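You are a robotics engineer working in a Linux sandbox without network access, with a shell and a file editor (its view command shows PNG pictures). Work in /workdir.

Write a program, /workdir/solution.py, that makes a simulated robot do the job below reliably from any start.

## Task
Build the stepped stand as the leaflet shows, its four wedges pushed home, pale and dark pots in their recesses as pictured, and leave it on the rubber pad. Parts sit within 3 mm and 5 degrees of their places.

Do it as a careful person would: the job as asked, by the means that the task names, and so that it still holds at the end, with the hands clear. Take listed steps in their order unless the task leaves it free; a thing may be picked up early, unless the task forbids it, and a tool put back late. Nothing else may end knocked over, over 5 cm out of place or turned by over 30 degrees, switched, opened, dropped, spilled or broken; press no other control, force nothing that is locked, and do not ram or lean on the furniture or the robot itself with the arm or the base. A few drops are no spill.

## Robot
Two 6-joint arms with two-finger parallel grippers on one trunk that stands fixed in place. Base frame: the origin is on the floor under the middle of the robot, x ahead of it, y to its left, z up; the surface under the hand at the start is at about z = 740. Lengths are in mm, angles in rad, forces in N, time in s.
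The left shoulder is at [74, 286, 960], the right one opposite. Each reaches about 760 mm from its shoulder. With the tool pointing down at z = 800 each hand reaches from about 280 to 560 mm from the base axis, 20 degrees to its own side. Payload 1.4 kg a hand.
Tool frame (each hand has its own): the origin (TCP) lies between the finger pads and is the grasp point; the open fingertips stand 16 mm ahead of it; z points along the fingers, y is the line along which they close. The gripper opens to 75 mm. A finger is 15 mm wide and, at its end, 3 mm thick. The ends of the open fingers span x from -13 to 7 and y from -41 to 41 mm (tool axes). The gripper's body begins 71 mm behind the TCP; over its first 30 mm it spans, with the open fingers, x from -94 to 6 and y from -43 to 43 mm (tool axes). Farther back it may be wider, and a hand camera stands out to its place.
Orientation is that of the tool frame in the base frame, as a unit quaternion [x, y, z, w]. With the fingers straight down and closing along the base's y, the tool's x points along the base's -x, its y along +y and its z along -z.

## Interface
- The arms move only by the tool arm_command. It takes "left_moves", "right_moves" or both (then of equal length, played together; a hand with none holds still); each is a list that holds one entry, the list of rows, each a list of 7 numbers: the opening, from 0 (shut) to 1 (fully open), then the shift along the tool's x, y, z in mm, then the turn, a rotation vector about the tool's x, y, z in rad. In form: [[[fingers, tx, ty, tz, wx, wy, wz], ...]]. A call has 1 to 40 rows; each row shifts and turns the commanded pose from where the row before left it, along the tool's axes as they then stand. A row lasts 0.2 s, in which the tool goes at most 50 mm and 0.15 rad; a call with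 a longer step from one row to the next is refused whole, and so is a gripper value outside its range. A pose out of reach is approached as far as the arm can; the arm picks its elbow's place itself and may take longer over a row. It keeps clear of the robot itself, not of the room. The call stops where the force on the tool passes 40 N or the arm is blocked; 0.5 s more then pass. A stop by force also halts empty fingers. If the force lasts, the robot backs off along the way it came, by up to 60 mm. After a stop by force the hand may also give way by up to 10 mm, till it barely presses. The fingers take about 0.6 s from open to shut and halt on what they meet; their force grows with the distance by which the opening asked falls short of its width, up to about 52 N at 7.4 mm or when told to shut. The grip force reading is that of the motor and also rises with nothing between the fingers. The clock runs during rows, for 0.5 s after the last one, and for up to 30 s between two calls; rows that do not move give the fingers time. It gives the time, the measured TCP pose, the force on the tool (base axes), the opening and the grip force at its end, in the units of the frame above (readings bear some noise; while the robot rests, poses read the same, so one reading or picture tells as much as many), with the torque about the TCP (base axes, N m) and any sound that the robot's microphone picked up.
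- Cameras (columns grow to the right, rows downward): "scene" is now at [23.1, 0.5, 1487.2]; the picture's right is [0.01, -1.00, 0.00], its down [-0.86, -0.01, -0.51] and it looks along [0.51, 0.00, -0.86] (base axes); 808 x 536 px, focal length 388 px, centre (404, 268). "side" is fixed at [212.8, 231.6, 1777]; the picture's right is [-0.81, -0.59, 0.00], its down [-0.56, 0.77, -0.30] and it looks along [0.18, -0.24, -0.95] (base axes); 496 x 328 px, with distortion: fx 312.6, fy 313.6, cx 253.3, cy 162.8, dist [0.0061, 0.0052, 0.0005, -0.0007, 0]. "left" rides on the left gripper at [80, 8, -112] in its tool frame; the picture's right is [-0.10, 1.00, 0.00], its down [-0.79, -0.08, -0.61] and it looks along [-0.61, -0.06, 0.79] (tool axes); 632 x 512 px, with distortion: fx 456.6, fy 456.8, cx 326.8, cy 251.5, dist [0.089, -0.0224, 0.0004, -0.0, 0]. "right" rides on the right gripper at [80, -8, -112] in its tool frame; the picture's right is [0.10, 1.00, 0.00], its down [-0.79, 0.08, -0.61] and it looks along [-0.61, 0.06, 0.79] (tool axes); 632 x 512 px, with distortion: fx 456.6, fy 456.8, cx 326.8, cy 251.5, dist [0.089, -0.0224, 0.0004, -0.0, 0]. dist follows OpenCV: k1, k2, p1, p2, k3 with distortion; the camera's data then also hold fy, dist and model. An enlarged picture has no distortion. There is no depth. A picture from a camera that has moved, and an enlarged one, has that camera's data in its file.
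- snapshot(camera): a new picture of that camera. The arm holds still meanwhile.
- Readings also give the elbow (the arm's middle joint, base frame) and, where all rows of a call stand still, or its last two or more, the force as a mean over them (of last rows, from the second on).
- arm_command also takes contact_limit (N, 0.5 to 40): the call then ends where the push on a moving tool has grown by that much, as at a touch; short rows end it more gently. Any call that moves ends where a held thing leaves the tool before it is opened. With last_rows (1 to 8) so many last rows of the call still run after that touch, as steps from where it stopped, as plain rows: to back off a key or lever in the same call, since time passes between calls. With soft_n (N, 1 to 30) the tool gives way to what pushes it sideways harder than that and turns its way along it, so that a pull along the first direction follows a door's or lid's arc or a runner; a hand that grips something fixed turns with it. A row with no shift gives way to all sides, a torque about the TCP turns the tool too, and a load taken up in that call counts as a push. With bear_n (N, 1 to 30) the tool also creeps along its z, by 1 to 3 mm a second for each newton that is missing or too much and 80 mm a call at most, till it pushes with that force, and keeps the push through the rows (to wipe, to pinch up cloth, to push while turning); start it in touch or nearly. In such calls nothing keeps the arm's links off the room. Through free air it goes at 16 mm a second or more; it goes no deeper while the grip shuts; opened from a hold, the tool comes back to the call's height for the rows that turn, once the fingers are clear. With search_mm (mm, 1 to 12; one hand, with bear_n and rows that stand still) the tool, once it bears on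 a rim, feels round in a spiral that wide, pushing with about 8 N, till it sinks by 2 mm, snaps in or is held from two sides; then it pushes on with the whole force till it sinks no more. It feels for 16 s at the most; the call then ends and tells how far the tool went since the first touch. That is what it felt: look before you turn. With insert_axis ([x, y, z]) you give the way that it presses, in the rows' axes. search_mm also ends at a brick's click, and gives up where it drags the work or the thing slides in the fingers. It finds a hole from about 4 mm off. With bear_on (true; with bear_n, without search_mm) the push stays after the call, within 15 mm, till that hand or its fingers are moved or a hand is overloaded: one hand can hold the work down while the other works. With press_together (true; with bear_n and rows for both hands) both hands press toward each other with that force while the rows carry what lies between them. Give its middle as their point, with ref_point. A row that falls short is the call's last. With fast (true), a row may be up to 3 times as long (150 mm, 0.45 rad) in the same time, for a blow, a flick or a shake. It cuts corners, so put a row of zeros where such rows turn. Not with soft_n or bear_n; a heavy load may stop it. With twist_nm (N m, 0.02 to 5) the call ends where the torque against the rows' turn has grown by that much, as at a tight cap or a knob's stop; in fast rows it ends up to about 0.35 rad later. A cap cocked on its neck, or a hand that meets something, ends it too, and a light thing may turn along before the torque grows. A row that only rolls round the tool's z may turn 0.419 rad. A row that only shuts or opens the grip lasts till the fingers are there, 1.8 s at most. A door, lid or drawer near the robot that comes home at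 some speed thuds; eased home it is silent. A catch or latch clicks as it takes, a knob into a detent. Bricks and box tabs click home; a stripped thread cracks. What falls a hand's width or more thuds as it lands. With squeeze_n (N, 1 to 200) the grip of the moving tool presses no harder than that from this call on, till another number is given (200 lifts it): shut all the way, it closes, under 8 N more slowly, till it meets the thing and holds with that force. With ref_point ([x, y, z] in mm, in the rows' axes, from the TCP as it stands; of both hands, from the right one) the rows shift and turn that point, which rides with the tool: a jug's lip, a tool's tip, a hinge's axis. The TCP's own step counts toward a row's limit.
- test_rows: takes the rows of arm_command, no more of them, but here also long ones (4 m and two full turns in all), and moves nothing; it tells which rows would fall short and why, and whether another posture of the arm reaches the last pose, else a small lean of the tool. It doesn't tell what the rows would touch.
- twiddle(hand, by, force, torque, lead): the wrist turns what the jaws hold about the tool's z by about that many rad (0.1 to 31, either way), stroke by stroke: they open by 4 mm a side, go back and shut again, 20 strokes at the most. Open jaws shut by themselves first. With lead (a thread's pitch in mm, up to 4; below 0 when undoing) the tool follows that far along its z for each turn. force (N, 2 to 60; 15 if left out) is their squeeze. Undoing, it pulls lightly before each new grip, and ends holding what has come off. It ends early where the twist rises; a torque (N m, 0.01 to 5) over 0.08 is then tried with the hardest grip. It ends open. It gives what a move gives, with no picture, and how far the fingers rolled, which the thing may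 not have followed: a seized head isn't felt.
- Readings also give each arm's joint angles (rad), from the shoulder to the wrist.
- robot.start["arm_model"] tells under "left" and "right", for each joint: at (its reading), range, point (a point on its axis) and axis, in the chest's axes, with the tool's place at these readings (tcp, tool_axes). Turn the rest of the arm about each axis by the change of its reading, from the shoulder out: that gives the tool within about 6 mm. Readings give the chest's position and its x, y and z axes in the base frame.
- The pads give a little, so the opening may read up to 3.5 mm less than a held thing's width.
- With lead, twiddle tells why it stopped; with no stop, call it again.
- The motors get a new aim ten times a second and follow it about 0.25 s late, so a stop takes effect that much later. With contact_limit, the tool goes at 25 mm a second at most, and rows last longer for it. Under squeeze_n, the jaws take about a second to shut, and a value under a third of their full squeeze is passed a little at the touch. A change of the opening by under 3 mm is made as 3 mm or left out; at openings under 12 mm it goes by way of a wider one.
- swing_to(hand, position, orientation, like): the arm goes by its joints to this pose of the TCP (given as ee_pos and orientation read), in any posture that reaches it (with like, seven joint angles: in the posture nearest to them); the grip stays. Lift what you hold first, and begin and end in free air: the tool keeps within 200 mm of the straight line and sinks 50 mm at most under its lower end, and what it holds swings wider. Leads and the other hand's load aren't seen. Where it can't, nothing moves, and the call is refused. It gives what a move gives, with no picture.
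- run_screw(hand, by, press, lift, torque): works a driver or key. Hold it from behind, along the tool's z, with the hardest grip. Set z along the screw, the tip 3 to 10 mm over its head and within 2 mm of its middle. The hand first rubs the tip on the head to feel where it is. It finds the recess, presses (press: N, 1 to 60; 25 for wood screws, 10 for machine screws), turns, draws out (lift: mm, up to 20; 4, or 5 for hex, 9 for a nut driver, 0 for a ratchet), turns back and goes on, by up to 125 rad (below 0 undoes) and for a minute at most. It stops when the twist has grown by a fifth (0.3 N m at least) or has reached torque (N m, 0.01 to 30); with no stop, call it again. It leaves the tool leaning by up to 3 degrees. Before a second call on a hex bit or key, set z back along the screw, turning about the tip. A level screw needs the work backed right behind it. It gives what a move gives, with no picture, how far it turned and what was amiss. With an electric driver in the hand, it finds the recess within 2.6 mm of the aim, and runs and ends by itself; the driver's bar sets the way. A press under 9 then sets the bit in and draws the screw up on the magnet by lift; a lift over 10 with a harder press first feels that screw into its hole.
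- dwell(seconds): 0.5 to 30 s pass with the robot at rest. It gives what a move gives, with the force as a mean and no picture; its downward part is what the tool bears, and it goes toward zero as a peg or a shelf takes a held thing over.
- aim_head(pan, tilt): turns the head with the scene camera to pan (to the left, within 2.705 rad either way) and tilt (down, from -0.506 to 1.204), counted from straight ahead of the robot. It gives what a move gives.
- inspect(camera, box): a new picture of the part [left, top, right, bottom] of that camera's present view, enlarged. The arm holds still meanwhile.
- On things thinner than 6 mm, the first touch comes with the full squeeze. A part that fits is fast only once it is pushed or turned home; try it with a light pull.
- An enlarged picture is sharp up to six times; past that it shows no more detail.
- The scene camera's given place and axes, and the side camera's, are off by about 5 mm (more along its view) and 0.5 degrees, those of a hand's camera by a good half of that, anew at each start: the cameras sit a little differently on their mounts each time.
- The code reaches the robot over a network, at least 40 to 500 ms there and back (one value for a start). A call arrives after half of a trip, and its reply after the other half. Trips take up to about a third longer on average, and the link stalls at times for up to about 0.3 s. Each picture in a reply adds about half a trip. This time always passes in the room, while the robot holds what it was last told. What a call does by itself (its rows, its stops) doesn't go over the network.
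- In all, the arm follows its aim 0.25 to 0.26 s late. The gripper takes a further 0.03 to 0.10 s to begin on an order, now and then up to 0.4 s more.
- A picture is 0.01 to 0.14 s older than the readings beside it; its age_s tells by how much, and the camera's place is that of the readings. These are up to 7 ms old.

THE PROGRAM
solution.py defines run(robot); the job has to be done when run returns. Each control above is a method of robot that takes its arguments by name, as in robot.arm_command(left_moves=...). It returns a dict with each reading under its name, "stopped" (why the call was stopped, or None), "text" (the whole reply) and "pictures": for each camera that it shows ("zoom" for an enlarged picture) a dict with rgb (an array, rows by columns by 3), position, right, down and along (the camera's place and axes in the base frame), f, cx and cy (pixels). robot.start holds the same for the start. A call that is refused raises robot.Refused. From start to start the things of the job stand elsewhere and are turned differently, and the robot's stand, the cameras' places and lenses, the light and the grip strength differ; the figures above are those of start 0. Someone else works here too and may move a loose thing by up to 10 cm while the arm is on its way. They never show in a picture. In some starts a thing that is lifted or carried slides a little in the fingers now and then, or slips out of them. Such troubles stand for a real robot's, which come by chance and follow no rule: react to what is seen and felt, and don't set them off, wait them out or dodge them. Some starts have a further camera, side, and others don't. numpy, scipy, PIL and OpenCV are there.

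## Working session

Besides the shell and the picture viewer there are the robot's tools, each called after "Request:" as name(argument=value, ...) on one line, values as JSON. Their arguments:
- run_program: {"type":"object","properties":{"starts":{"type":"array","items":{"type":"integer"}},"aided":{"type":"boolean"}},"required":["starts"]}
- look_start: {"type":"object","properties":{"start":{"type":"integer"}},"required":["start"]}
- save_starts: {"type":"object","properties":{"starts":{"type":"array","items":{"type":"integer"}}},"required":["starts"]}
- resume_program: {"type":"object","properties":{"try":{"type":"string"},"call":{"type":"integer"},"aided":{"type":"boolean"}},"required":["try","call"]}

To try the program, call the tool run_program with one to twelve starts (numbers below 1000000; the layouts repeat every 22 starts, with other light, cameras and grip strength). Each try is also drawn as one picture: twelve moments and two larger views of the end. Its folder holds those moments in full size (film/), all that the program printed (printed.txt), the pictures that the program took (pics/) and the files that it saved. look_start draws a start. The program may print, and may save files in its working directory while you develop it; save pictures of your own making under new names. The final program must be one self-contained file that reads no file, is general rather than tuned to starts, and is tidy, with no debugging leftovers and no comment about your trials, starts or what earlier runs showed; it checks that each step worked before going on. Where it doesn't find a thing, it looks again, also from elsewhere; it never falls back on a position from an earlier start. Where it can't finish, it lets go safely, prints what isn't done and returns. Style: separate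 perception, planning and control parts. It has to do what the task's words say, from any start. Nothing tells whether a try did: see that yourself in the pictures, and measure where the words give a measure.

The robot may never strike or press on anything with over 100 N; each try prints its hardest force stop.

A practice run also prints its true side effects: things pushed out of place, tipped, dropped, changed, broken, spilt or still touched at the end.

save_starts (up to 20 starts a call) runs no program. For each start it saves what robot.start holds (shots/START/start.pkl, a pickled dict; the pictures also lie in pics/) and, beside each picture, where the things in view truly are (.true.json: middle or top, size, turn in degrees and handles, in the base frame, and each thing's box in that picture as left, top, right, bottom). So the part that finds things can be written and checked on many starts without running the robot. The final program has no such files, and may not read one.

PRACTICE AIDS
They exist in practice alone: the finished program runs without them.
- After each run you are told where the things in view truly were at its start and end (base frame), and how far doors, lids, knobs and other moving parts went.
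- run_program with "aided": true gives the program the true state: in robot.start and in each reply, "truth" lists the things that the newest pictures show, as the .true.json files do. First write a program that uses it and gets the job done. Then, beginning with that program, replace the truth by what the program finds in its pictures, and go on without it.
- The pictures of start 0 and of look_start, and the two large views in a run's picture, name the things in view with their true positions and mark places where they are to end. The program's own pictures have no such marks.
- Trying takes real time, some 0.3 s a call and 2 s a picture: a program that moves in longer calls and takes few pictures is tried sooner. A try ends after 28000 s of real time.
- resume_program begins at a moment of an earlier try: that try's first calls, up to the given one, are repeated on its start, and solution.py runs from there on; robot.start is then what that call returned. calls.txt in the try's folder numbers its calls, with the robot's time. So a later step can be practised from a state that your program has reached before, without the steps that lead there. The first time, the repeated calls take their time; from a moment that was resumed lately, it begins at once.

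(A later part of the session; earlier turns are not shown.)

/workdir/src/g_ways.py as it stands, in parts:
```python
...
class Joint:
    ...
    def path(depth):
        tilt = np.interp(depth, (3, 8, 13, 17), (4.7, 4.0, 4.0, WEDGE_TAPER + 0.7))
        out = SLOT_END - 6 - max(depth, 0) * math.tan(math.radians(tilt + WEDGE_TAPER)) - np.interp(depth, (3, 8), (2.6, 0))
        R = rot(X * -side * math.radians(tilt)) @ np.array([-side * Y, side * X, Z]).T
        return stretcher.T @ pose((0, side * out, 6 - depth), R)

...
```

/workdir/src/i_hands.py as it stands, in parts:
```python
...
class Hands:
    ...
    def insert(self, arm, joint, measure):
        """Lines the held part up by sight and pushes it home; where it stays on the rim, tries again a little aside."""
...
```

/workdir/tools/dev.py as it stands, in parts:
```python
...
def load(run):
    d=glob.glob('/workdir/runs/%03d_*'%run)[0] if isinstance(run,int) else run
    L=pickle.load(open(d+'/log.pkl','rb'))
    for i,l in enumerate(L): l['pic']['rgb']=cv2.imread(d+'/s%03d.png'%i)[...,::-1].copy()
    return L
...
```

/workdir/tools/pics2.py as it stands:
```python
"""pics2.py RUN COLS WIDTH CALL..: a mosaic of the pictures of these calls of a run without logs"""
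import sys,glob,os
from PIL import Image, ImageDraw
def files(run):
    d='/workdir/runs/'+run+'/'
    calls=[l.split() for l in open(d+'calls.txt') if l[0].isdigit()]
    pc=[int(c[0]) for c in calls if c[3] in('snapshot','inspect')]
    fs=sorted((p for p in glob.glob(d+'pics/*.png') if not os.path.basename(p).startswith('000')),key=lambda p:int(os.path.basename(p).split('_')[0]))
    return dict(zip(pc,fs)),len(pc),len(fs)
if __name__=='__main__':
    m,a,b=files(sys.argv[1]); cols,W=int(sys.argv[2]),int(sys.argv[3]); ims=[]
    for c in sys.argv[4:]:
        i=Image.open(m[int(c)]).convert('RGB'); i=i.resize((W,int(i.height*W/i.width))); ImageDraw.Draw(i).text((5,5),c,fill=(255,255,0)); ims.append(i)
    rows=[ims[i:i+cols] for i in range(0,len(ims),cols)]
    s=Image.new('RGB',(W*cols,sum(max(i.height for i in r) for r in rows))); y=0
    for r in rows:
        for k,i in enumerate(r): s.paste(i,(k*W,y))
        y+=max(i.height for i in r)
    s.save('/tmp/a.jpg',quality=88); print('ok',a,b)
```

```bash
cd /workdir && python3 - <<'E'
for s,a,b in ((214,880,992),(223,870,908),(215,140,197)):
    L=[l.split() for l in open(f'runs/070_start{s}/calls.txt') if l[0].isdigit()]
    print(s,' '.join(f"{c[0]}{ {'arm_command':'','snapshot':'S','inspect':'I','aim_head':'H'}[c[3]]}"+(f"({float(c[1]):.0f})" if i%8==0 else '') for i,c in enumerate(L) if a<=int(c[0])<=b))
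E
sed -n 216,315p src/i_hands.py; grep -n "def sign_grasps" -A10 src/g_ways.py; grep -n "def board_grasps" -A8 src/g_ways.py
```

```text
214 880I 881(1414) 882S 883I 884 885S 886I 887 888S 889I(1423) 890 891S 892I 893 894 895 896S 897I(1435) 898 899 900 901 902 903S 904I 905(1455) 906 907 908S 909I 910 911I 912 913S(1480) 914 915 916S 917 918 919 920 921(1491) 922 923 924 925S 926S 927I 928S 929I(1498) 930S 931I 932S 933I 934S 935I 936 937(1507) 938 939 940I 941I 942 943 944 945(1520) 946S 947I 948S 949I 950S 951I 952S 953I(1524) 954S 955I 956S 957I 958 959 960 961(1533) 962I 963I 964 965 966 967 968S 969I(1540) 970S 971I 972S 973I 974S 975I 976S 977I(1545) 978S 979I 980 981 982 983 984I 985I(1553) 986 987 988 989 990S 991I 992S
223 870S 871I 872 873S(1465) 874I 875 876S 877I 878 879S 880I 881(1479) 882S 883I 884 885S 886I 887 888 889(1492) 890 891 892S 893I 894 895 896 897S(1502) 898I 899 900I 901 902S 903 904 905(1527) 906 907S 908
215 140 141 142 143 144 145S(221) 146I 147 148S 149I 150 151S 152I 153(230) 154 155 156 157 158 159 160 161S(244) 162 163S 164 165 166 167 168 169(255) 170 171 172S 173 174S 175I 176 177(271) 178 179 180 181 182 183 184S 185(284) 186 187 188S 189 190 191 192 193(293) 194 195 196 197S
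                if force >= most:
                    break
                force = min(most, force + max(3, force / 2))
        arm.effort = None
        arm.play([self.tool_for(arm, joint.path(joint.depth(part) - 0.3 * force))] * 4)

    def rock(self, arm, joint):
        """Rocks the held part sideways, more and more, under a light push, so that what rests on a rim slips in."""
        part, rows = arm.held, np.arange(1, 41)
        ways = np.array([joint.across, np.cross(joint.way, joint.across)]) * np.c_[list(joint.rock)]
        circle = np.c_[np.cos(rows * math.pi / 7), np.sin(rows * math.pi / 7)]
        forces = 1.5 * joint.way + joint.lee + np.interp(rows, (0, 28, 36, 40), (0.3, 1, 1, 0))[:, None] * circle @ ways
        arm.play([self.tool_for(arm, joint.path(min(joint.depth(part) + 2, joint.home)))] * len(rows),
                 [(force, apply(part.local, joint.point)) for force in forces])
        self.note("rocked", joint.depth(part), joint.miss(part))

    def seat(self, arm, joint, measure, offset, vigour):
        """Drives the held part in and works it on from where it sticks, unless it gives way in the fingers; tells whether
        it is in its joint to stay."""
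        part = arm.held
        self.drive(arm, joint, offset, vigour)
        measure()
        first = joint.depth(part)
        self.note("driven", first, TRUE(part.name))
        stages = ((1.45, -9), (1.9, min(-3, first - 1)), (2.4, first + 1)) if joint.tight else ((1.25, -9), (1.5, -9))
        for vigour, least in stages:
            if joint.reached(part) or joint.depth(part) < (least if joint.rock else joint.entered):
                break
            if joint.rock and not (joint.tight and joint.holds(part)):
                self.rock(arm, joint)
            self.drive(arm, joint, 0, vigour)
            measure()
            self.note("driven again", joint.depth(part), joint.miss(part), TRUE(part.name))
        return joint.holds(part) and (not joint.rock or joint.reached(part, 0.7))

    def insert(self, arm, joint, measure):
        """Lines the held part up by sight and pushes it home; where it stays on the rim, tries again a little aside."""
        self.bring(arm, joint.path(-5), joint.point, 2.0)
        tries = (0, 1), (0, 1.2), (1, 1.2), (-1, 1.2), (2, 1.2), (-2, 1.2), (0, 1.5), (1, 1.5), (-1, 1.5)
        for side, vigour in tries[:joint.tries]:
            offset = 1.2 * side * joint.play[0] * joint.across + (vigour > 1) * joint.lee
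            self.line_up(arm, joint, measure, offset)
            if self.seat(arm, joint, measure, offset, vigour):
                return
            if joint.depth(arm.held) > joint.entered:
                arm.retreat(-joint.way * (joint.depth(arm.held) + 4))
            self.bring(arm, joint.path(-6), joint.point, 2.5)
        raise Trouble("the %s does not go into its place" % arm.held.name)

    def set_down(self, arm, T, tipped=np.eye(4)):
        """Sets the held part on a level surface, perhaps still tipped, and lets it settle between the fingers."""
        part, low = arm.held, T @ tipped
        self.carry(arm, lambda: shifted(low, Z * 14), lambda: self.measure(arm))
        self.bring(arm, shifted(low, Z * 4))
        self.measure(arm)
        self.bring(arm, shifted(low, Z * 3))
        arm.load = None
        arm.glide([self.tool_for(arm, shifted(low, -Z * 2))], 0.1)
        self.let_go(arm, gently=True)
        settled = part.T @ inv(tipped)
        part.T = pose((*settled[:2, 3], T[2, 3]), rot(Z * yaw_of(settled @ inv(T))) @ T[:3, :3])
        part.doubt = resting_doubt(part.shape, T)
        part.surprise = 3 * part.doubt
        self.sight(arm, part)

    def let_go(self, arm, parent=None, way=Z * HOVER, gently=False):
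        part = arm.held
        arm.relax()
        part.attach(parent)
        arm.held, part.surprise = None, spread(2, 2)
        if gently:
            arm.set_fingers(arm.grasp.width + 5.5)
        arm.set_fingers(arm.grasp.opening)
        arm.retreat(way)

    def lay_aside(self, arm):
        """Frees a hand. What it holds aloft goes back to where it was taken or else down onto what is below."""
        def height():
            return corners_of([arm.held])[:, 2].min() - TABLE_Z

        with contextlib.suppress(Trouble):
            if height() > 12:
                self.withdraw(arm)
                self.set_down(arm, arm.source)
        if arm.held:
            arm.sink(max(0, height() - 4))
            self.let_go(arm)

    def forget(self, arm):
        """Gives up a part that has left the hand; it has most likely dropped back into its place, or straight down."""
        part, arm.held = arm.held, None
        part.attach(None)
        arm.relax()
        arm.set_fingers(arm.grasp.opening)
        arm.retreat(Z * 20)
        if np.linalg.norm((part.T - arm.source)[:2, 3]) < 8:
            part.T = arm.source
        else:
            level = pose((*part.T[:2, 3], TABLE_Z - part.shape.low[2]), rot(Z * yaw_of(part.T)))
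            part.T = bedded(part.shape, level, [self.world.pad])
50:def sign_grasps(side):
51-    """For more reach the hand is tipped as far as the holder lets the sign follow, and beyond that turned."""
52-    return [Grasp((0, side * y, 27), -side * Y, 6, lean, side * tip, spare=16 + turn / 2, turn=side * turn,
53-                  merit=-0.15 * abs(lean - 30) - 0.05 * abs(y - 20) - 1.5 * tip - 2 * turn)
54-            for y in (0, 20, 30, 40, 60) for lean in range(15, 65, 5)
55-            for tip, turn in ((0, 0), (3, 0), (6, 0), (9, 0), (8, 5), (8, 8), (8, 11), (8, 14))]
56-
57-
58-@functools.cache
59-def pot_grasps():
60-    """Round the whole pot or, where there is no room for that, by one wall."""
22:def board_grasps():
23-    return [Grasp((x, 0, 88), X, 12, lean, merit=-0.15 * abs(lean - 30) - 0.2 * abs(x - 28), spare=18)
24-            for x in (18, 28, 38) for lean in range(15, 60, 5)]
25-
26-
27-def stretcher_grasps():
28-    return [Grasp((0, y, -4.5), -Y, 32, lean, tip, merit=-0.15 * abs(lean - 30) - 0.1 * abs(y) - 1.5 * abs(tip))
29-            for y in (0, 15, 30, 50) for lean in range(15, 50, 5) for tip in (0, 3, 6, 9)]
30-
```

```bash
cd /workdir && python3 tools/pics2.py 070_start214 3 480 911 913 916 925 926 927 && cp /tmp/a.jpg /tmp/b214.jpg && python3 tools/pics2.py 070_start223 3 480 900 902 907 917 927 929 && cp /tmp/a.jpg /tmp/b223.jpg && python3 tools/pics2.py 070_start215 3 480 174 175 184 188 197 202 && cp /tmp/a.jpg /tmp/b215.jpg
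```

```text
ok 419 419
ok 392 392
ok 393 393
```

View /tmp/b214.jpg

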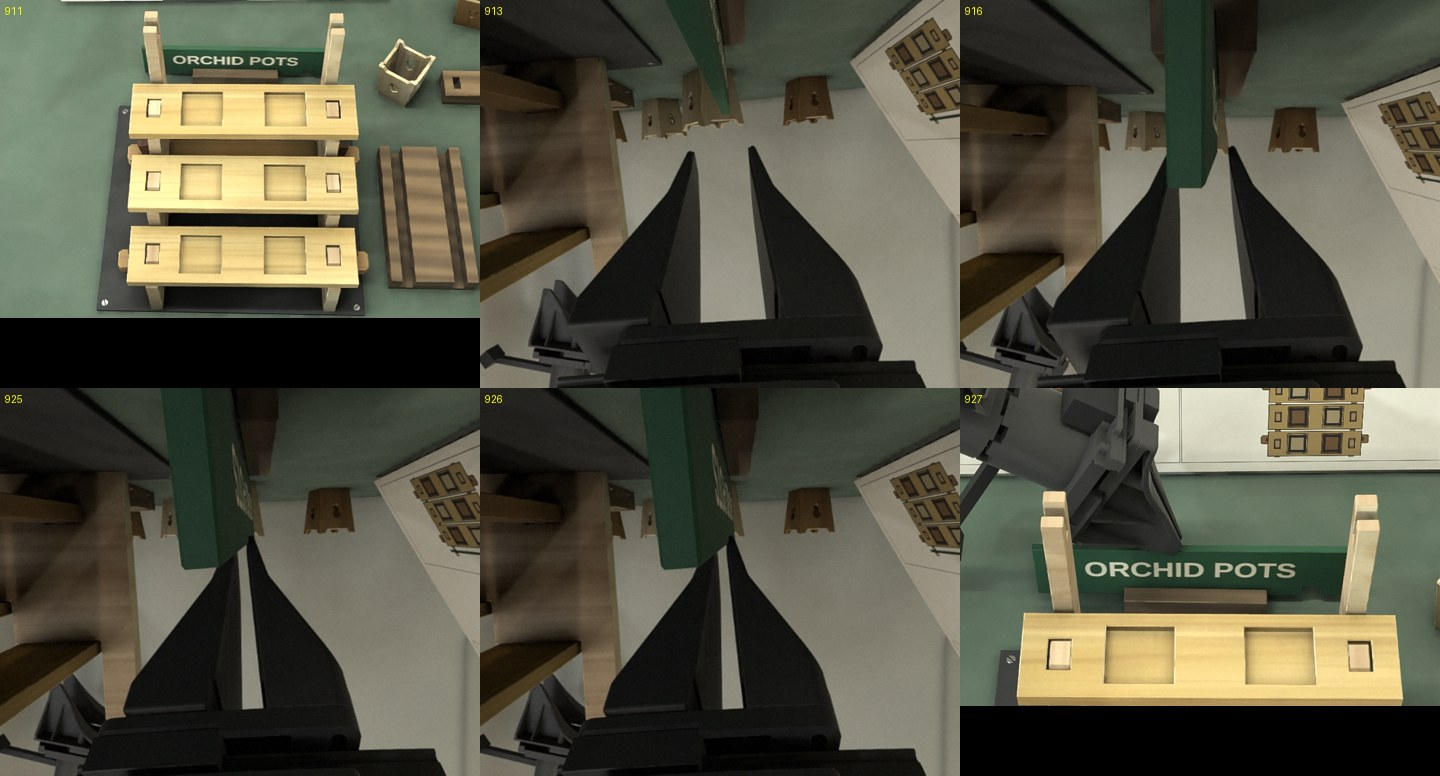

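View /tmp/b223.jpg

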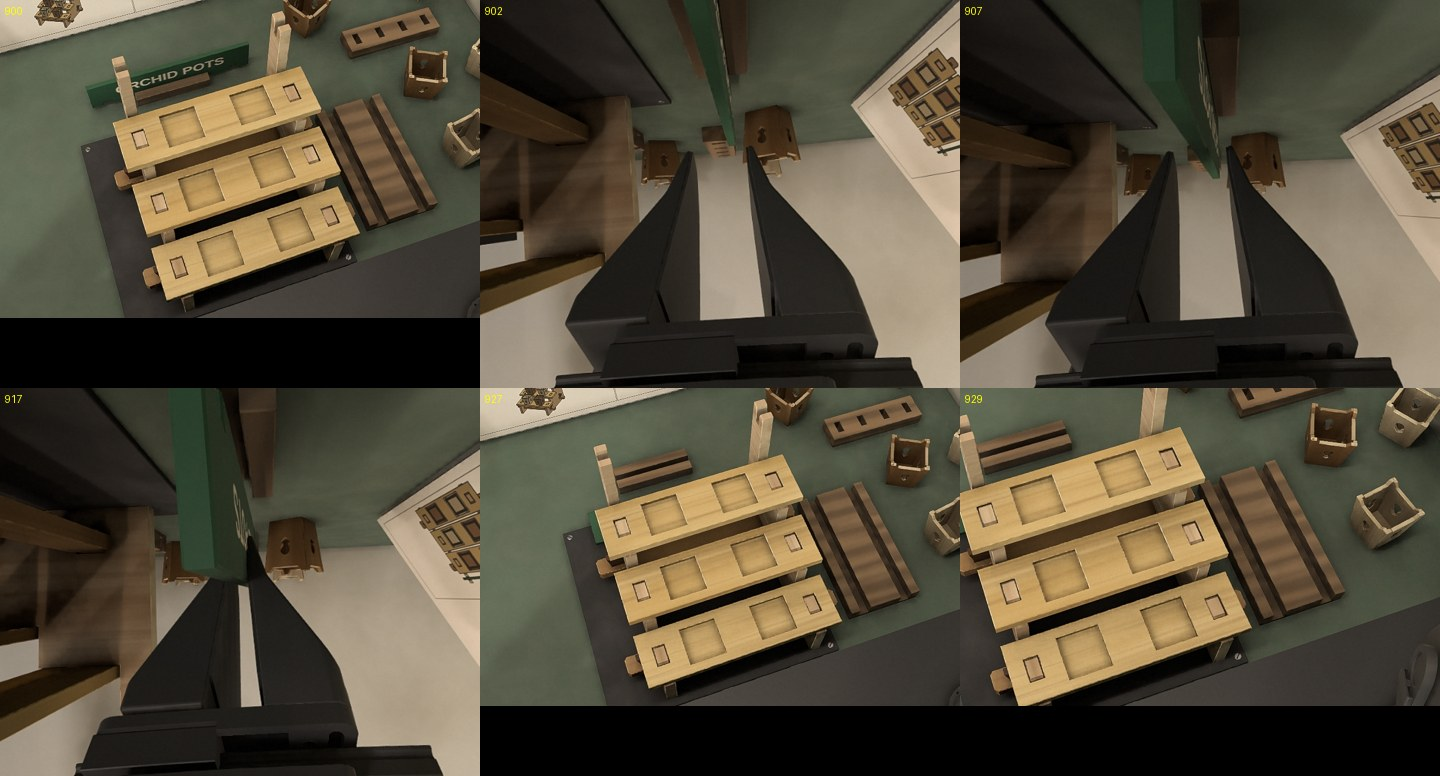

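View /tmp/b215.jpg

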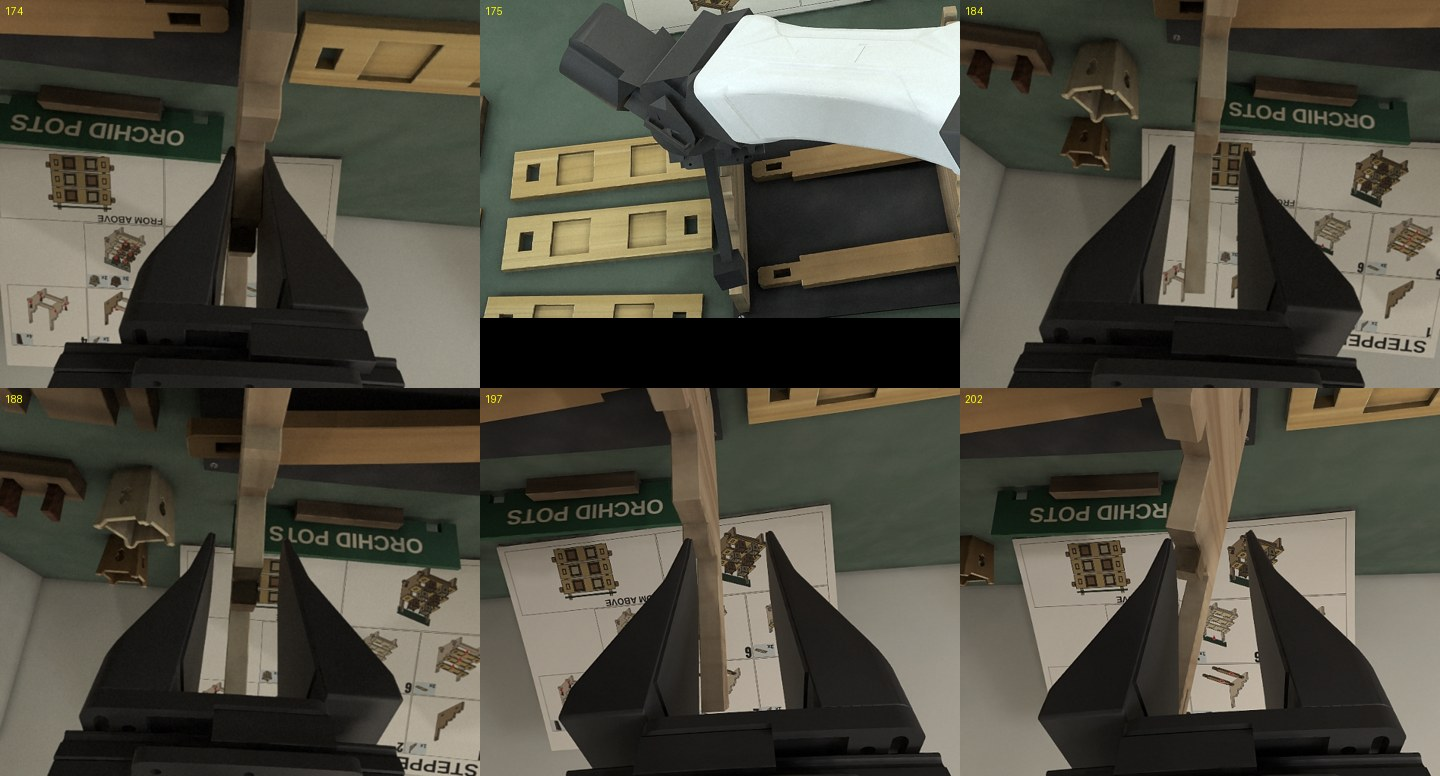

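```bash
cd /workdir && sed -n 95,235p src/f_eyes.py; cat tools/r_202.py | head -40; cat tools/fake.py | head -24; grep -n "def wedge_joints" -A22 src/g_ways.py; grep -n "def seats" -B12 -A6 src/g_ways.py
```

```text
        self.fences.append(self.trunk)


class Eyes:
    """Takes pictures, finds the parts in them and keeps their poses up to date."""

    def __init__(self, rig, world):
        self.rig, self.world = rig, world
        self.head = self.wide = None
        self.absent = []

    def face(self, point):
        """Turns the head to a place on the table."""
        self.rig.call("aim_head", pan=math.atan2(point[1], point[0]), tilt=1.04)
        picture = self.rig.picture("scene")
        self.head = Body("head", None, camera_pose(picture), doubt=spread((5, 5, 8), 0.5))
        self.wide = View(picture, self.head)

    def scene_view(self, points):
        """The scene camera's picture, enlarged round some points."""
        pixels = self.wide.project(points)[0]
        low, high = pixels.min(0) - 4, pixels.max(0) + 4
        half = max(((high - low) / self.wide.size).max(), 1 / 6) * self.wide.size / 2
        half = np.minimum(half, self.wide.size / 2)
        middle = np.clip((low + high) / 2, half, self.wide.size - half)
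        return View(self.rig.picture("scene", [int(v) for v in (*(middle - half), *(middle + half))]), self.head)

    def hand_view(self, arm):
        return View(self.rig.picture(arm.side), arm.camera)

    def tiles(self, low, high):
        """Enlarged views that cover a rectangle of the table."""
        xs, ys = (np.linspace(a, b, 1 + math.ceil((b - a) / size)) for a, b, size in zip(low, high, (300, 400)))
        return [self.scene_view(block(x, y, (TABLE_Z, TABLE_Z + 60))) for x in zip(xs, xs[1:]) for y in zip(ys, ys[1:])]

    def fit(self, views, seen, free):
        room = self.world.things() + [b for b in seen if b not in self.world.things() and b.shape.tint != DARK]
        fingers = [f for arm in self.rig.arms for f in arm.fingers]
        screens = [b for arm in self.rig.arms for b in arm.links + [arm.tool]] + [self.world.trunk]
        return Fit(views, seen, free, room + fingers, screens).solve()

    def wary_fit(self, views, seen, free):
        """A fit that takes the bodies to be undisturbed, but for those that the pictures show clearly better elsewhere,
        none of them worse, and, with those, the first."""
        doubts = [b.doubt for b in free]

        def trial(disturbed):
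            for body, doubt, share in zip(free, doubts, disturbed):
                body.doubt = doubt + max(0.005, share) * body.surprise
            fit = self.fit(views, seen, free)
            fit.undo()
            for body, doubt in zip(free, doubts):
                body.doubt = doubt
            return fit

        def gains(fit, view=None):
            before, after = (np.array([f.support(body, view) for body in (None, *free)]) for f in (calm, fit))
            return (after - before)[:, 1] * (np.minimum(before, after)[:, 0] >= 10)

        def unharmed(fit):
            return np.min([gains(fit, view) for view in views], 0)[2:] > -0.1

        calm, wide = trial([0] * len(free)), trial([1] * len(free))
        best, better = calm, gains(wide)
        if better.max() > 0.12 and better.sum() > 0.1:
            disturbed = (better[2:] > 0.05) & unharmed(wide)
            best = wide if disturbed.all() else trial([1, *disturbed])
            while not unharmed(best)[disturbed].all():
                disturbed &= unharmed(best)
                best = trial([1, *disturbed])
        best.redo()
        return best

    def place_lengthwise(self, part):
        """Finds where a long plain part is along its length, which only its ends tell."""
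        view, start, doubt = self.scene_view(corners_of([part])), part.local, part.doubt

        def trial(shift):
            part.local, part.doubt = start @ pose(Y * shift), spread(1.0, 0.3)
            fit = self.fit([view], [part], [part])
            return fit.support()[1] - 0.005 * abs(shift), shift + fit.state[1]

        shift = max(map(trial, range(-12, 13, 2)))[1]
        part.local, part.doubt = start @ pose(Y * shift), doubt + spread((0, 1, 0), 0)

    @staticmethod
    def confirms(fit, body, least=0.5, points=12, view=None):
        count, strength = fit.support(body, view)
        return count >= points and strength >= least

    @staticmethod
    def refutes(fit, body, faintest, points=40):
        count, strength = fit.support(body)
        return count >= points and strength < faintest

    def search(self, views, low, high, name, shape, rest, turns, count=1, least=0.65, beds=()):
        """Up to so many new bodies of one shape in a rectangle of the table; they may rest on the beds."""
        found, failures, others = [], 0, self.world.things() if shape in (*LOOSE, WEDGE) else self.world.parts
        if count <= 0:
            return found
        deepest = 5 if shape is not POT else 24 if fallen(rest) else 13
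        apart = max(15, 0.6 * np.ptp(apply(rest, shape.corners), axis=0)[:2].min())
        for score, T in Overhead(views, low, high).candidates(shape, rest, np.radians(turns), count + 20, apart):
            body = Body(name, shape, T, doubt=resting_doubt(shape, T))
            body.T = bedded(shape, T, [bed for bed in beds if overlap(body, bed) > 3
                                       and not (bed.shape is shape and np.linalg.norm((bed.T - T)[:2, 3]) < 12)])
            if len(found) == count or score < 0.25 or failures > 7:
                break
            if any(overlap(body, other) > deepest for other in others + found):
                continue
            fit = self.fit(views, [body], [body])
            if self.confirms(fit, body, least, 25) and (shape is not WEDGE or self.dark_red(views, body)):
                fit.keep()
                found.append(body)
            else:
                failures += 1
        return found

    def calibrate_head(self, views):
        """Sets the scene camera's pose by the pad and the parts that lie or stand about it."""
        parts = self.world.parts
        for _ in range(2):
            self.head.doubt = spread((5, 5, 8), 0.5)
            for part in parts:
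                part.doubt = ON_TABLE
            self.fit(views, [self.world.pad] + parts, [self.head] + parts).keep()

    def calibrate_hand(self, arm, pictures):
        """Sets a hand camera's pose by its own fingers, seen at several openings."""
        camera = Body("camera", None, arm.camera.local, doubt=arm.camera.doubt)
        for picture, opening in pictures:
            fingers = [Body("finger", shape, T) for shape, T in finger_poses(opening)]
            fit = Fit([View(picture, camera)], fingers, [camera], fingers).solve()
            if fit.support()[1] < 0.5:
                fit.undo()
            else:
                fit.keep()
                camera.doubt = 2 * camera.doubt
        arm.camera.local = camera.local

    def look(self, arm, free=(), need=None, scene=None, expect=(), faintest=0.45):
from replay import *
import pics2
m,_,_=pics2.files('068_start202')
job=replay('065_start114',1004,10**6,False); eyes,world=job.eyes,job.world
def pic(c):
    p=json.load(open(m[c][:-4]+'.json')); p['rgb']=cv2.imread(m[c])[...,::-1].copy(); return p
eyes.head=Body('head',None,camera_pose(pic(917)),doubt=spread((5,5,8),0.5))
V=lambda c:View(pic(c),eyes.head)
print(world.pad.T[:3,3])
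world.parts=[b for b in world.parts if b.shape is not POT]
low,high=world.around((-170,-450),(380,-120))
pots=eyes.search([V(917)],low,high,'pot',POT,*resting_poses(POT)[0],6,0.5)
keep,world.parts=world.parts,pots
for _ in range(2):
    eyes.head.doubt=spread((5,5,8),0.5)
    for p in pots: p.doubt=ON_TABLE
    fx=[b for b in world.fixtures if b.shape in(RACK,WEDGE_HOLDER)]
    eyes.fit([V(917),V(953)],[world.pad]+pots+fx,[eyes.head]+pots).keep()
world.parts=keep+pots
for p in pots: print(show(p))
part=min(pots,key=lambda b:np.linalg.norm(b.T[:2,3]-(377,-361)))
world.placed=[b for b in keep]
if __name__=='__main__':
    world.parts.remove(part)
    of=Eyes.fit
    def f(self,v,seen,free):
        T=free[0].T; fit=of(self,v,seen,free); print(' fit',T[:3,3],np.degrees(rotvec(T)),fit.support()); return fit
    Eyes.fit=f
    views=[V(944),V(945)]
    lo,hi=np.array([250,-450]),np.array([560,-180])
    rest,turns=resting_poses(POT)[1]
    for s,T in Overhead(views,lo,hi).candidates(POT,rest,np.radians(turns),6,25):
        b=Body('pot',POT,T,doubt=resting_doubt(POT,T)); print('%.2f'%s,T[:3,3],[round(overlap(b,o)) for o in pots if o is not part]); eyes.fit(views,[b],[b])
    for p in pots: print(eyes.misses(V(945),p))
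from scene import *
LAY=pickle.load(open('/workdir/tools/layouts.pkl','rb'))
class FakeRobot:
    def __init__(s,st): s.start=pickle.load(open('/workdir/shots/%d/start.pkl'%st,'rb'))
def put(arm,T):
    arm.q=arm.posture(T); arm.read=arm.kin.forward(arm.q); arm.calibration.follow(arm.q,arm.read); arm.refresh()
def fake(st):
    job=Job(FakeRobot(st)); w=job.world; L=LAY[st]; p=L['p']; S=truth_scene(st)
    w.set_pad(pose((*p,744)))
    w.parts+=[Body('board',BOARD,b.T) for b in S['board']]+[Body('shelf',SHELF,T) for _,T in L['sh']]+[Body('stretcher',STRETCHER,T) for _,T in L['sr']]+[Body('pot',POT,T) for _,T in L['po']]
    w.parts+=[Body('wedge',WEDGE,b.T) for b in S['wedge']]+[Body('sign',SIGN,pose((p[0]+175,p[1],745)))]
    w.fixtures+=[Body('rack',RACK,pose((p[0]-16,p[1]-205,740))),Body('wh',WEDGE_HOLDER,pose((p[0]+155,p[1]-310,740))),Body('sh',SIGN_HOLDER,pose((p[0]+175,p[1],740))),Body('leaflet',LEAFLET,pose((p[0]+255,p[1]+30,740)))]
    for a in job.rig.arms: put(a,job.hands.rest_pose(a))
    return job
def frame(job,off):
    w=job.world; S=w.pad.T@pose((*off,0))
    for b,s in zip(w.of(BOARD),(-1,1)): b.T=S@pose(Y*s*BOARD_Y)
    for b,x in zip(w.of(STRETCHER),MORTISE_X): b.T=S@pose((x,0,27))
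    return S
148:def wedge_joints(stretcher, side):
149-    """The mouth of a slot and the rest of it. A wedge starts close to the board and goes on along the slot's outer
150-    end, clear of the mortise's floor."""
151-    def path(depth):
152-        tilt = np.interp(depth, (3, 8, 13, 17), (4.7, 4.0, 4.0, WEDGE_TAPER + 0.7))
153-        out = SLOT_END - 6 - max(depth, 0) * math.tan(math.radians(tilt + WEDGE_TAPER)) - np.interp(depth, (3, 8), (2.6, 0))
154-        R = rot(X * -side * math.radians(tilt)) @ np.array([-side * Y, side * X, Z]).T
155-        return stretcher.T @ pose((0, side * out, 6 - depth), R)
156-
157-    across, along = stretcher.T[:3, :2].T
158-    mouth = Joint(path, 6, across, (0.7, 2.2), push=(10, 10), rock=(3, 0), lee=-side * along, enough=2,
159-                  overrun=WEDGE_HOME + 2, tight=True)
160-    rest = Joint(path, WEDGE_HOME, across, mouth.play, push=(12, 12), aside=side * along, enough=1.8, tight=True)
161-    return mouth, rest
162-
163-
164-def end_joints(frame, x, z, play, rock=None, enough=1.5):
165-    """A part goes onto one board and then draws that along till it fits the other. The first is the one that leans more
166-    the wrong way, as its joints give more easily."""
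167-    across, span = frame.base.T[:3, 1], frame.spans(x, [z])[0]
168-    lead = 1 if span * sum(board.T[:3, 2] @ across for board in frame.boards) > 0 else -1
169-    drawn = -lead * np.clip(span, -1, 1) * across
170-    return (Joint(lambda depth: frame.bridge(x, z, (depth - 9, depth)[::lead], lead), 5.5, across, play,
129-        return (part.at(self.point) - apply(self.path(0), self.point)) @ self.way
130-
131-    def miss(self, part):
132-        return part.at(self.point) - apply(self.path(self.depth(part)), self.point)
133-
134-    def holds(self, part):
135-        """Whether a part is past the rim, and not beside the joint."""
136-        return self.entered < self.depth(part) < self.home + self.overrun and np.linalg.norm(self.miss(part)) < 9
137-
138-    def reached(self, part, slack=0.0):
139-        return self.depth(part) > self.home - self.enough - slack
140-
141:    def seats(self, part):
142-        """Whether a part that has been let go sits well enough."""
143-        proud = (apply(self.path(self.home), part.shape.corners) - part.at(part.shape.corners)) @ self.way
144-        return -7 < proud.mean() < self.enough + 1.2 and proud.max() < self.enough + 2.5 \
145-            and np.linalg.norm(self.miss(part)) < 4.5
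146-
147-
```

```bash
cd /workdir && sed -n 235,286p src/f_eyes.py; grep -n "def support" -A16 src/d_vision.py; grep -n "^SIGN" -A2 src/c_shapes.py | cut -c1-200; grep -n "class Grasp" -A24 src/g_ways.py; grep -n "def clear_above" -A12 src/g_plan.py;  grep -n "WEDGE_HOME =" src/*.py; sed -n 1,60p src/h_arm.py | grep -n "camera\|self.tool\|fingers" | cut -c1-170
```

```text
    def look(self, arm, free=(), need=None, scene=None, expect=(), faintest=0.45):
        """Measures the hand and some bodies against all that the hand's camera sees, and the scene camera round the
        given points. Gives the fit if the bodies needed were seen and the expected ones not missed; if not, nothing is
        changed."""
        views = [self.hand_view(arm)] + ([] if scene is None else [self.scene_view(scene)])
        near = [b for b in self.world.things() if b.shape is not TABLE and b.shape is not LEAFLET
                and np.linalg.norm(b.at(b.shape.middle) - arm.tool.at(50 * Z)) < 310]
        arm.tool.doubt = arm.calibration.tool_doubt()
        fit = self.wary_fit(views, near, [arm.tool, *free])
        count, strength = fit.support(view=views[0])
        good = count >= 25 and strength >= min(0.5, faintest + 0.1) \
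            and not any(self.refutes(fit, b, faintest) for b in expect) \
            and all(self.confirms(fit, b) for b in (free if need is None else need))
        self.absent = [b for b in near if b.shape in LOOSE and not b.parent and self.refutes(fit, b, 0.2)]
        if good:
            fit.keep()
            seen = arm.tool.T
            arm.calibration.learn(seen, arm.tool.doubt)
        else:
            fit.undo()
        arm.refresh()
        return fit if good else None

    def check(self, bodies, least=0.5):
        """Measures some bodies with the scene camera alone; tells whether they were there."""
        fit = self.wary_fit([self.scene_view(corners_of(bodies))], bodies, bodies)
        good = all(self.confirms(fit, b, least, 25) for b in bodies)
        if good:
            fit.keep()
        else:
            fit.undo()
        return good

    def misses(self, view, body, faintest=0.5):
        """Whether a view has a clear sight of a body's place and doesn't show it there."""
        doubt, body.doubt = body.doubt, 0.5 * resting_doubt(body.shape, body.T)
        fit = self.fit([view], [body], [body])
        fit.undo()
        body.doubt = doubt
        return self.refutes(fit, body, faintest, 25)

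    def colours(self, view, body):
        """The tones that a view has at some points of a body that nothing hides."""
        inside = np.random.default_rng(0).uniform(0.8 * body.shape.low, 0.8 * body.shape.high, (300, 3))
        points, room = body.at(inside), [body] + self.world.things() + [b for arm in self.rig.arms for b in arm.bodies()]
        points = points[view.shows(points) & (first_hits(view.camera.T[:3, 3], points, room)[1] == 0)]
        return view.sample(view.tones, view.project(points)[0][None])[0] if len(points) else np.zeros((0, 3))

    def dark_red(self, views, body):
        tones, view = max(((self.colours(view, body), view) for view in views), key=lambda pair: len(pair[0]))
        light = np.percentile(view.tones.mean(2), 90)
        return len(tones) > 100 and np.median(tones @ WARMTH) > 0.24 and np.median(tones.mean(1)) < light - 0.5
267:    def support(self, body=None, view=None):
268-        """How many crease points were in sight, and their mean edge strength; those between like colours count less."""
269-        weights = [(body in [None] + t.body.chain() and view in (None, t.view)) * t.telling for t in self.traces]
270-        weights = np.concatenate(weights + [[]])
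271-        count = np.count_nonzero(weights)
272-        return count, float(self.votes @ weights / weights.sum()) if count else 0.0
273-
274-    def keep(self):
275-        for i, body in enumerate(self.free):
276-            body.doubt = self.posterior[6 * i:6 * i + 6, 6 * i:6 * i + 6] + spread(0.03, 0.01)
277-
278-    def undo(self):
279-        self.found = self.state
280-        self._set(np.zeros_like(self.state))
281-
282-    def redo(self):
283-        self._set(self.found)
185:SIGN_RIB = Shape([block((-16, -3.8), (-50, 50), (0, 16.7))])
186:SIGN_HOLDER = Shape([block((-16, 16), (-50, 50), (0, 5))] + mirrored(SIGN_RIB.solids, 0))
187-LEAFLET = Shape([prism([(0, 0), (3, 0), (146, 268), (143, 268)], 1, -210, 210)], GREY, spacing=8.0)
188-
8:class Grasp:
9-    """A pose of the tool in a part's frame: the fingertips pinch over a point and reach down to its level. The faces
10-    that they meet may slope; the hand may be tipped or turned against them, and they come round as it closes. All that
11-    may be given in another frame that the part bears."""
12-
13-    def __init__(self, point, front, width, lean, tip=0.0, merit=0.0, spare=14.0, slope=0.0, turn=0.0, frame=np.eye(4)):
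14-        T = hand_pose((0, 0, 0), rot(Z * math.radians(turn)) @ front, lean, slope + tip)
15-        self.width, self.opening, self.merit = width, min(width + spare, STROKE), merit
16-        self.axis, self.point = (frame @ hand_pose((0, 0, 0), front, 0, slope))[:3, 1], apply(frame, point)
17-        lowest = min(apply(T @ local, shape.solids[0])[:, 2].min() for shape, local in finger_poses(self.opening))
18-        self.T = frame @ shifted(T, np.subtract(point, (*apply(T, PINCH)[:2], lowest)))
19-        self.closed = turned(self.T, np.cross(self.T[:3, 1], self.axis), apply(self.T, PINCH))
20-
21-
22-def board_grasps():
23-    return [Grasp((x, 0, 88), X, 12, lean, merit=-0.15 * abs(lean - 30) - 0.2 * abs(x - 28), spare=18)
24-            for x in (18, 28, 38) for lean in range(15, 60, 5)]
25-
26-
27-def stretcher_grasps():
28-    return [Grasp((0, y, -4.5), -Y, 32, lean, tip, merit=-0.15 * abs(lean - 30) - 0.1 * abs(y) - 1.5 * abs(tip))
29-            for y in (0, 15, 30, 50) for lean in range(15, 50, 5) for tip in (0, 3, 6, 9)]
30-
31-
32-def wedge_grasps():
109:    def clear_above(self, T, room=ROOM):
110-        """The nearest pose straight above that has the room, or as much of it as is to be had."""
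111-        here = self.clearance(T, room)
112-        best, top = T, here
113-        for up in range(10, 130, 10):
114-            have = self.clearance(shifted(T, Z * up), room) if top < room - 0.04 * up else -99.0
115-            if have < min(here, 4) - 1.5:
116-                break
117-            if have - 0.04 * up > top + 1:
118-                best, top = shifted(T, Z * up), have - 0.04 * up
119-        return best
120-
121-    def _over_the_parts(self, T):
33:    def picture(self, camera, box=None):
34:        reply = self.robot.snapshot(camera=camera) if box is None else self.robot.inspect(camera=camera, box=box)
42:    WRIST_GIVE = 0.003    # the turn of the hand that no reading shows, for each newton across its fingers
50:        self.tool = Body("hand", palm_shape(self.sign), np.eye(4))
51:        self.tool.surprise = spread(3.5, 0.6)
52:        self.fingers = [Body("finger", shape, np.eye(4), self.tool) for shape in FINGERS]
57:        self.camera = Body("camera", None, inv(self.read) @ camera_pose(start["pictures"][side]), self.tool,
```

```bash
cd /workdir && python3 - <<'E'
import json,sys,numpy as np
sys.path.insert(0,'tools'); import pics2
for run,cs in (('070_start215',(174,184,188,197,202)),('070_start214',(913,916,925)),('070_start223',(902,907,917))):
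    m,_,_=pics2.files(run)
    for c in cs:
        p=json.load(open(m[c][:-4]+'.json')); print(run[-3:],c,np.round(p['position'],1),np.round(p['right'],3),np.round(p['along'],3))
print(list(p))
L=[l.split() for l in open('runs/070_start223/calls.txt') if l[0].isdigit()]
print([(c[0],c[1]) for c in L if 915<=int(c[0])<=927])
L=[l.split() for l in open('runs/070_start215/calls.txt') if l[0].isdigit()]
print([(c[0],c[1]) for c in L if 192<=int(c[0])<=206])
E
grep -h -A7 "> seize left board" runs/069_start*/log.txt | grep "fit" | cut -c1-150 | head -8; for s in 131 153 135 207 202; do grep -m1 -A16 "> take left board" runs/069_start$s/log.txt | grep "fit\| l [0-9]" | cut -c1-140 | head -4; done
```

```text
215 174 [239.6  80.6 912.4] [-0.067  0.998 -0.018] [ 0.967  0.06  -0.246]
215 184 [ 236.3 -149.3  949.9] [-0.065  0.996 -0.055] [ 0.97   0.05  -0.238]
215 188 [ 240.5 -148.7  910.8] [-0.057  0.997 -0.054] [ 0.969  0.042 -0.244]
215 197 [241.7  91.6 944.2] [0.095 0.996 0.011] [ 0.961 -0.089 -0.261]
215 202 [242.3  68.1 922.9] [ 0.111  0.993 -0.04 ] [ 0.965 -0.118 -0.235]
214 913 [596.8 155.2 822.7] [ 0.987 -0.043  0.156] [-0.054 -0.996  0.066]
214 916 [595.  148.3 789.5] [ 0.997 -0.046  0.06 ] [-0.051 -0.996  0.078]
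214 925 [599.  150.4 795.6] [ 0.994 -0.036  0.101] [-0.044 -0.996  0.078]
223 902 [509.9  73.  836.9] [ 0.996 -0.089  0.032] [-0.086 -0.994 -0.071]
223 907 [512.6  69.5 808.3] [ 0.995 -0.096 -0.024] [-0.097 -0.994 -0.057]
223 917 [512.8  70.2 814.9] [ 0.996 -0.089 -0.015] [-0.09  -0.994 -0.068]
['position', 'right', 'down', 'along', 'f', 'cx', 'cy', 'fy', 'dist', 'model', 'age_s']
[('915', '1540.8'), ('916', '1542.8'), ('917', '1543.1'), ('918', '1548.0'), ('919', '1549.1'), ('920', '1550.3'), ('921', '1552.1'), ('922', '1553.3'), ('923', '1554.7'), ('924', '1555.8'), ('925', '1557.2'), ('926', '1563.6'), ('927', '1563.8')]
[('192', '292.2'), ('193', '293.4'), ('194', '294.6'), ('195', '295.8'), ('196', '299.7'), ('197', '299.8'), ('198', '302.0'), ('199', '303.3'), ('200', '304.5'), ('201', '305.8'), ('202', '305.9'), ('203', '307.3'), ('204', '309.1'), ('205', '313.0'), ('206', '314.2')]
[307 494s]   l 19 at [462.1  74.5 894.7] miss [-1.8 -0.4 -0.7] F [ 1.  -0.3  0.5] o 29.60
[308 494s]   fit 230 0.1s 434/0.79 | hand 0/0.00 d[-1.7  0.3  0.5] [ 0.1 -0.2  0.5]; board 104/0.74 d[ 1.1 -0.4  0.1] [-0.2  0.   0.4]
[308 494s]   fit 231 0.2s 436/0.80 | hand 0/0.00 d[-1.8  1.   0.7] [ 0.2 -0.2  0.5]; board 104/0.76 d[ 2.   0.2 -0. ] [-0.3  0.   0.3]
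[309 496s]   l 5 at [461.4  73.3 865.8] miss [-0.   1.  -0.7] F [-0.2  0.   0.3] o 29.60
[258 403s]   l 19 at [464.4  68.3 895.4] miss [-2.3 -0.3 -1.2] F [ 0.3  0.2 -0.1] o 29.80
[259 403s]   fit 138 0.2s 430/0.87 | hand 0/0.00 d[-1.3 -1.5 -0.4] [ 0.1 -0.9 -0.1]; board 117/0.86 d[-0.5 -0.3 -0. ] [0.6 0.  0.1]
[259 403s]   fit 139 0.2s 430/0.88 | hand 0/0.00 d[-1.1 -1.2  0.6] [ 0.2 -1.  -0. ]; board 117/0.85 d[-0.9  0.  -0.4] [ 0.5  0.1 -0. ]
[260 405s]   l 6 at [461.3  65.8 865.2] miss [ 0.3  0.9 -0.1] F [-0.6  0.3  0.6] o 29.80
[214 330s]   l 18 at [315.1  26.8 893.3] miss [-2.  -1.9  1.2] F [-1.   0.9 -0.5] o 29.80
[215 330s]   fit 119 0.2s 631/0.74 | hand 0/0.00 d[-2.3 -0.9  0.5] [ 0.2  0.5 -0. ]; board 127/0.82 d[1.2 0.1 0. ] [-0.   0.   0.4]
[215 330s]   fit 120 0.2s 641/0.79 | hand 0/0.00 d[-4.2 -0.2  0.5] [ 0.5  1.1 -0. ]; board 130/0.81 d[ 3.3  0.  -0. ] [-0.3  0.2  0.5]
[216 333s]   l 5 at [314.5  25.6 864.8] miss [-0.1 -0.5  0.6] F [0.1 0.4 0.6] o 29.80
[238 387s]   l 17 at [381.1  69.  894.8] miss [-1.  -0.8 -0.6] F [0.2 1.1 0.3] o 30.00
[239 387s]   fit 128 0.2s 446/0.78 | hand 0/0.00 d[-1.7 -0.2  0.1] [0.1 0.4 0.1]; board 94/0.77 d[ 0.8 -0.3 -0. ] [ 0.   0.  -0.1]
[239 387s]   fit 129 0.2s 450/0.80 | hand 0/0.00 d[-3.8 -0.4 -0.4] [ 0.   1.1 -0. ]; board 94/0.78 d[ 3.5 -0.7 -0.1] [-0.1  0.2 -0.1]
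[240 390s]   l 5 at [380.6  67.8 864.7] miss [ 0.5 -0.   0.4] F [0.8 0.  0.4] o 30.00
[224 394s]   l 17 at [426.7 135.7 893.8] miss [-1.  -3.2  0.3] F [-0.2  0.1  0.1] o 29.90
[225 394s]   fit 121 0.2s 523/0.81 | hand 0/0.00 d[-1.7 -0.3 -0.3] [-0.  -0.3  0.2]; board 120/0.83 d[ 0.5 -0.6  0. ] [0.4 0.  0.1]
[225 394s]   fit 122 0.2s 524/0.81 | hand 0/0.00 d[-1.7 -0.4 -0.4] [-0.1 -0.3  0.2]; board 121/0.83 d[ 0.6 -0.7  0. ] [0.4 0.1 0.1]
[226 397s]   l 5 at [426.5 133.3 864.2] miss [-0.3 -2.1  0.9] F [-0.1  0.4  1.2] o 29.90
```

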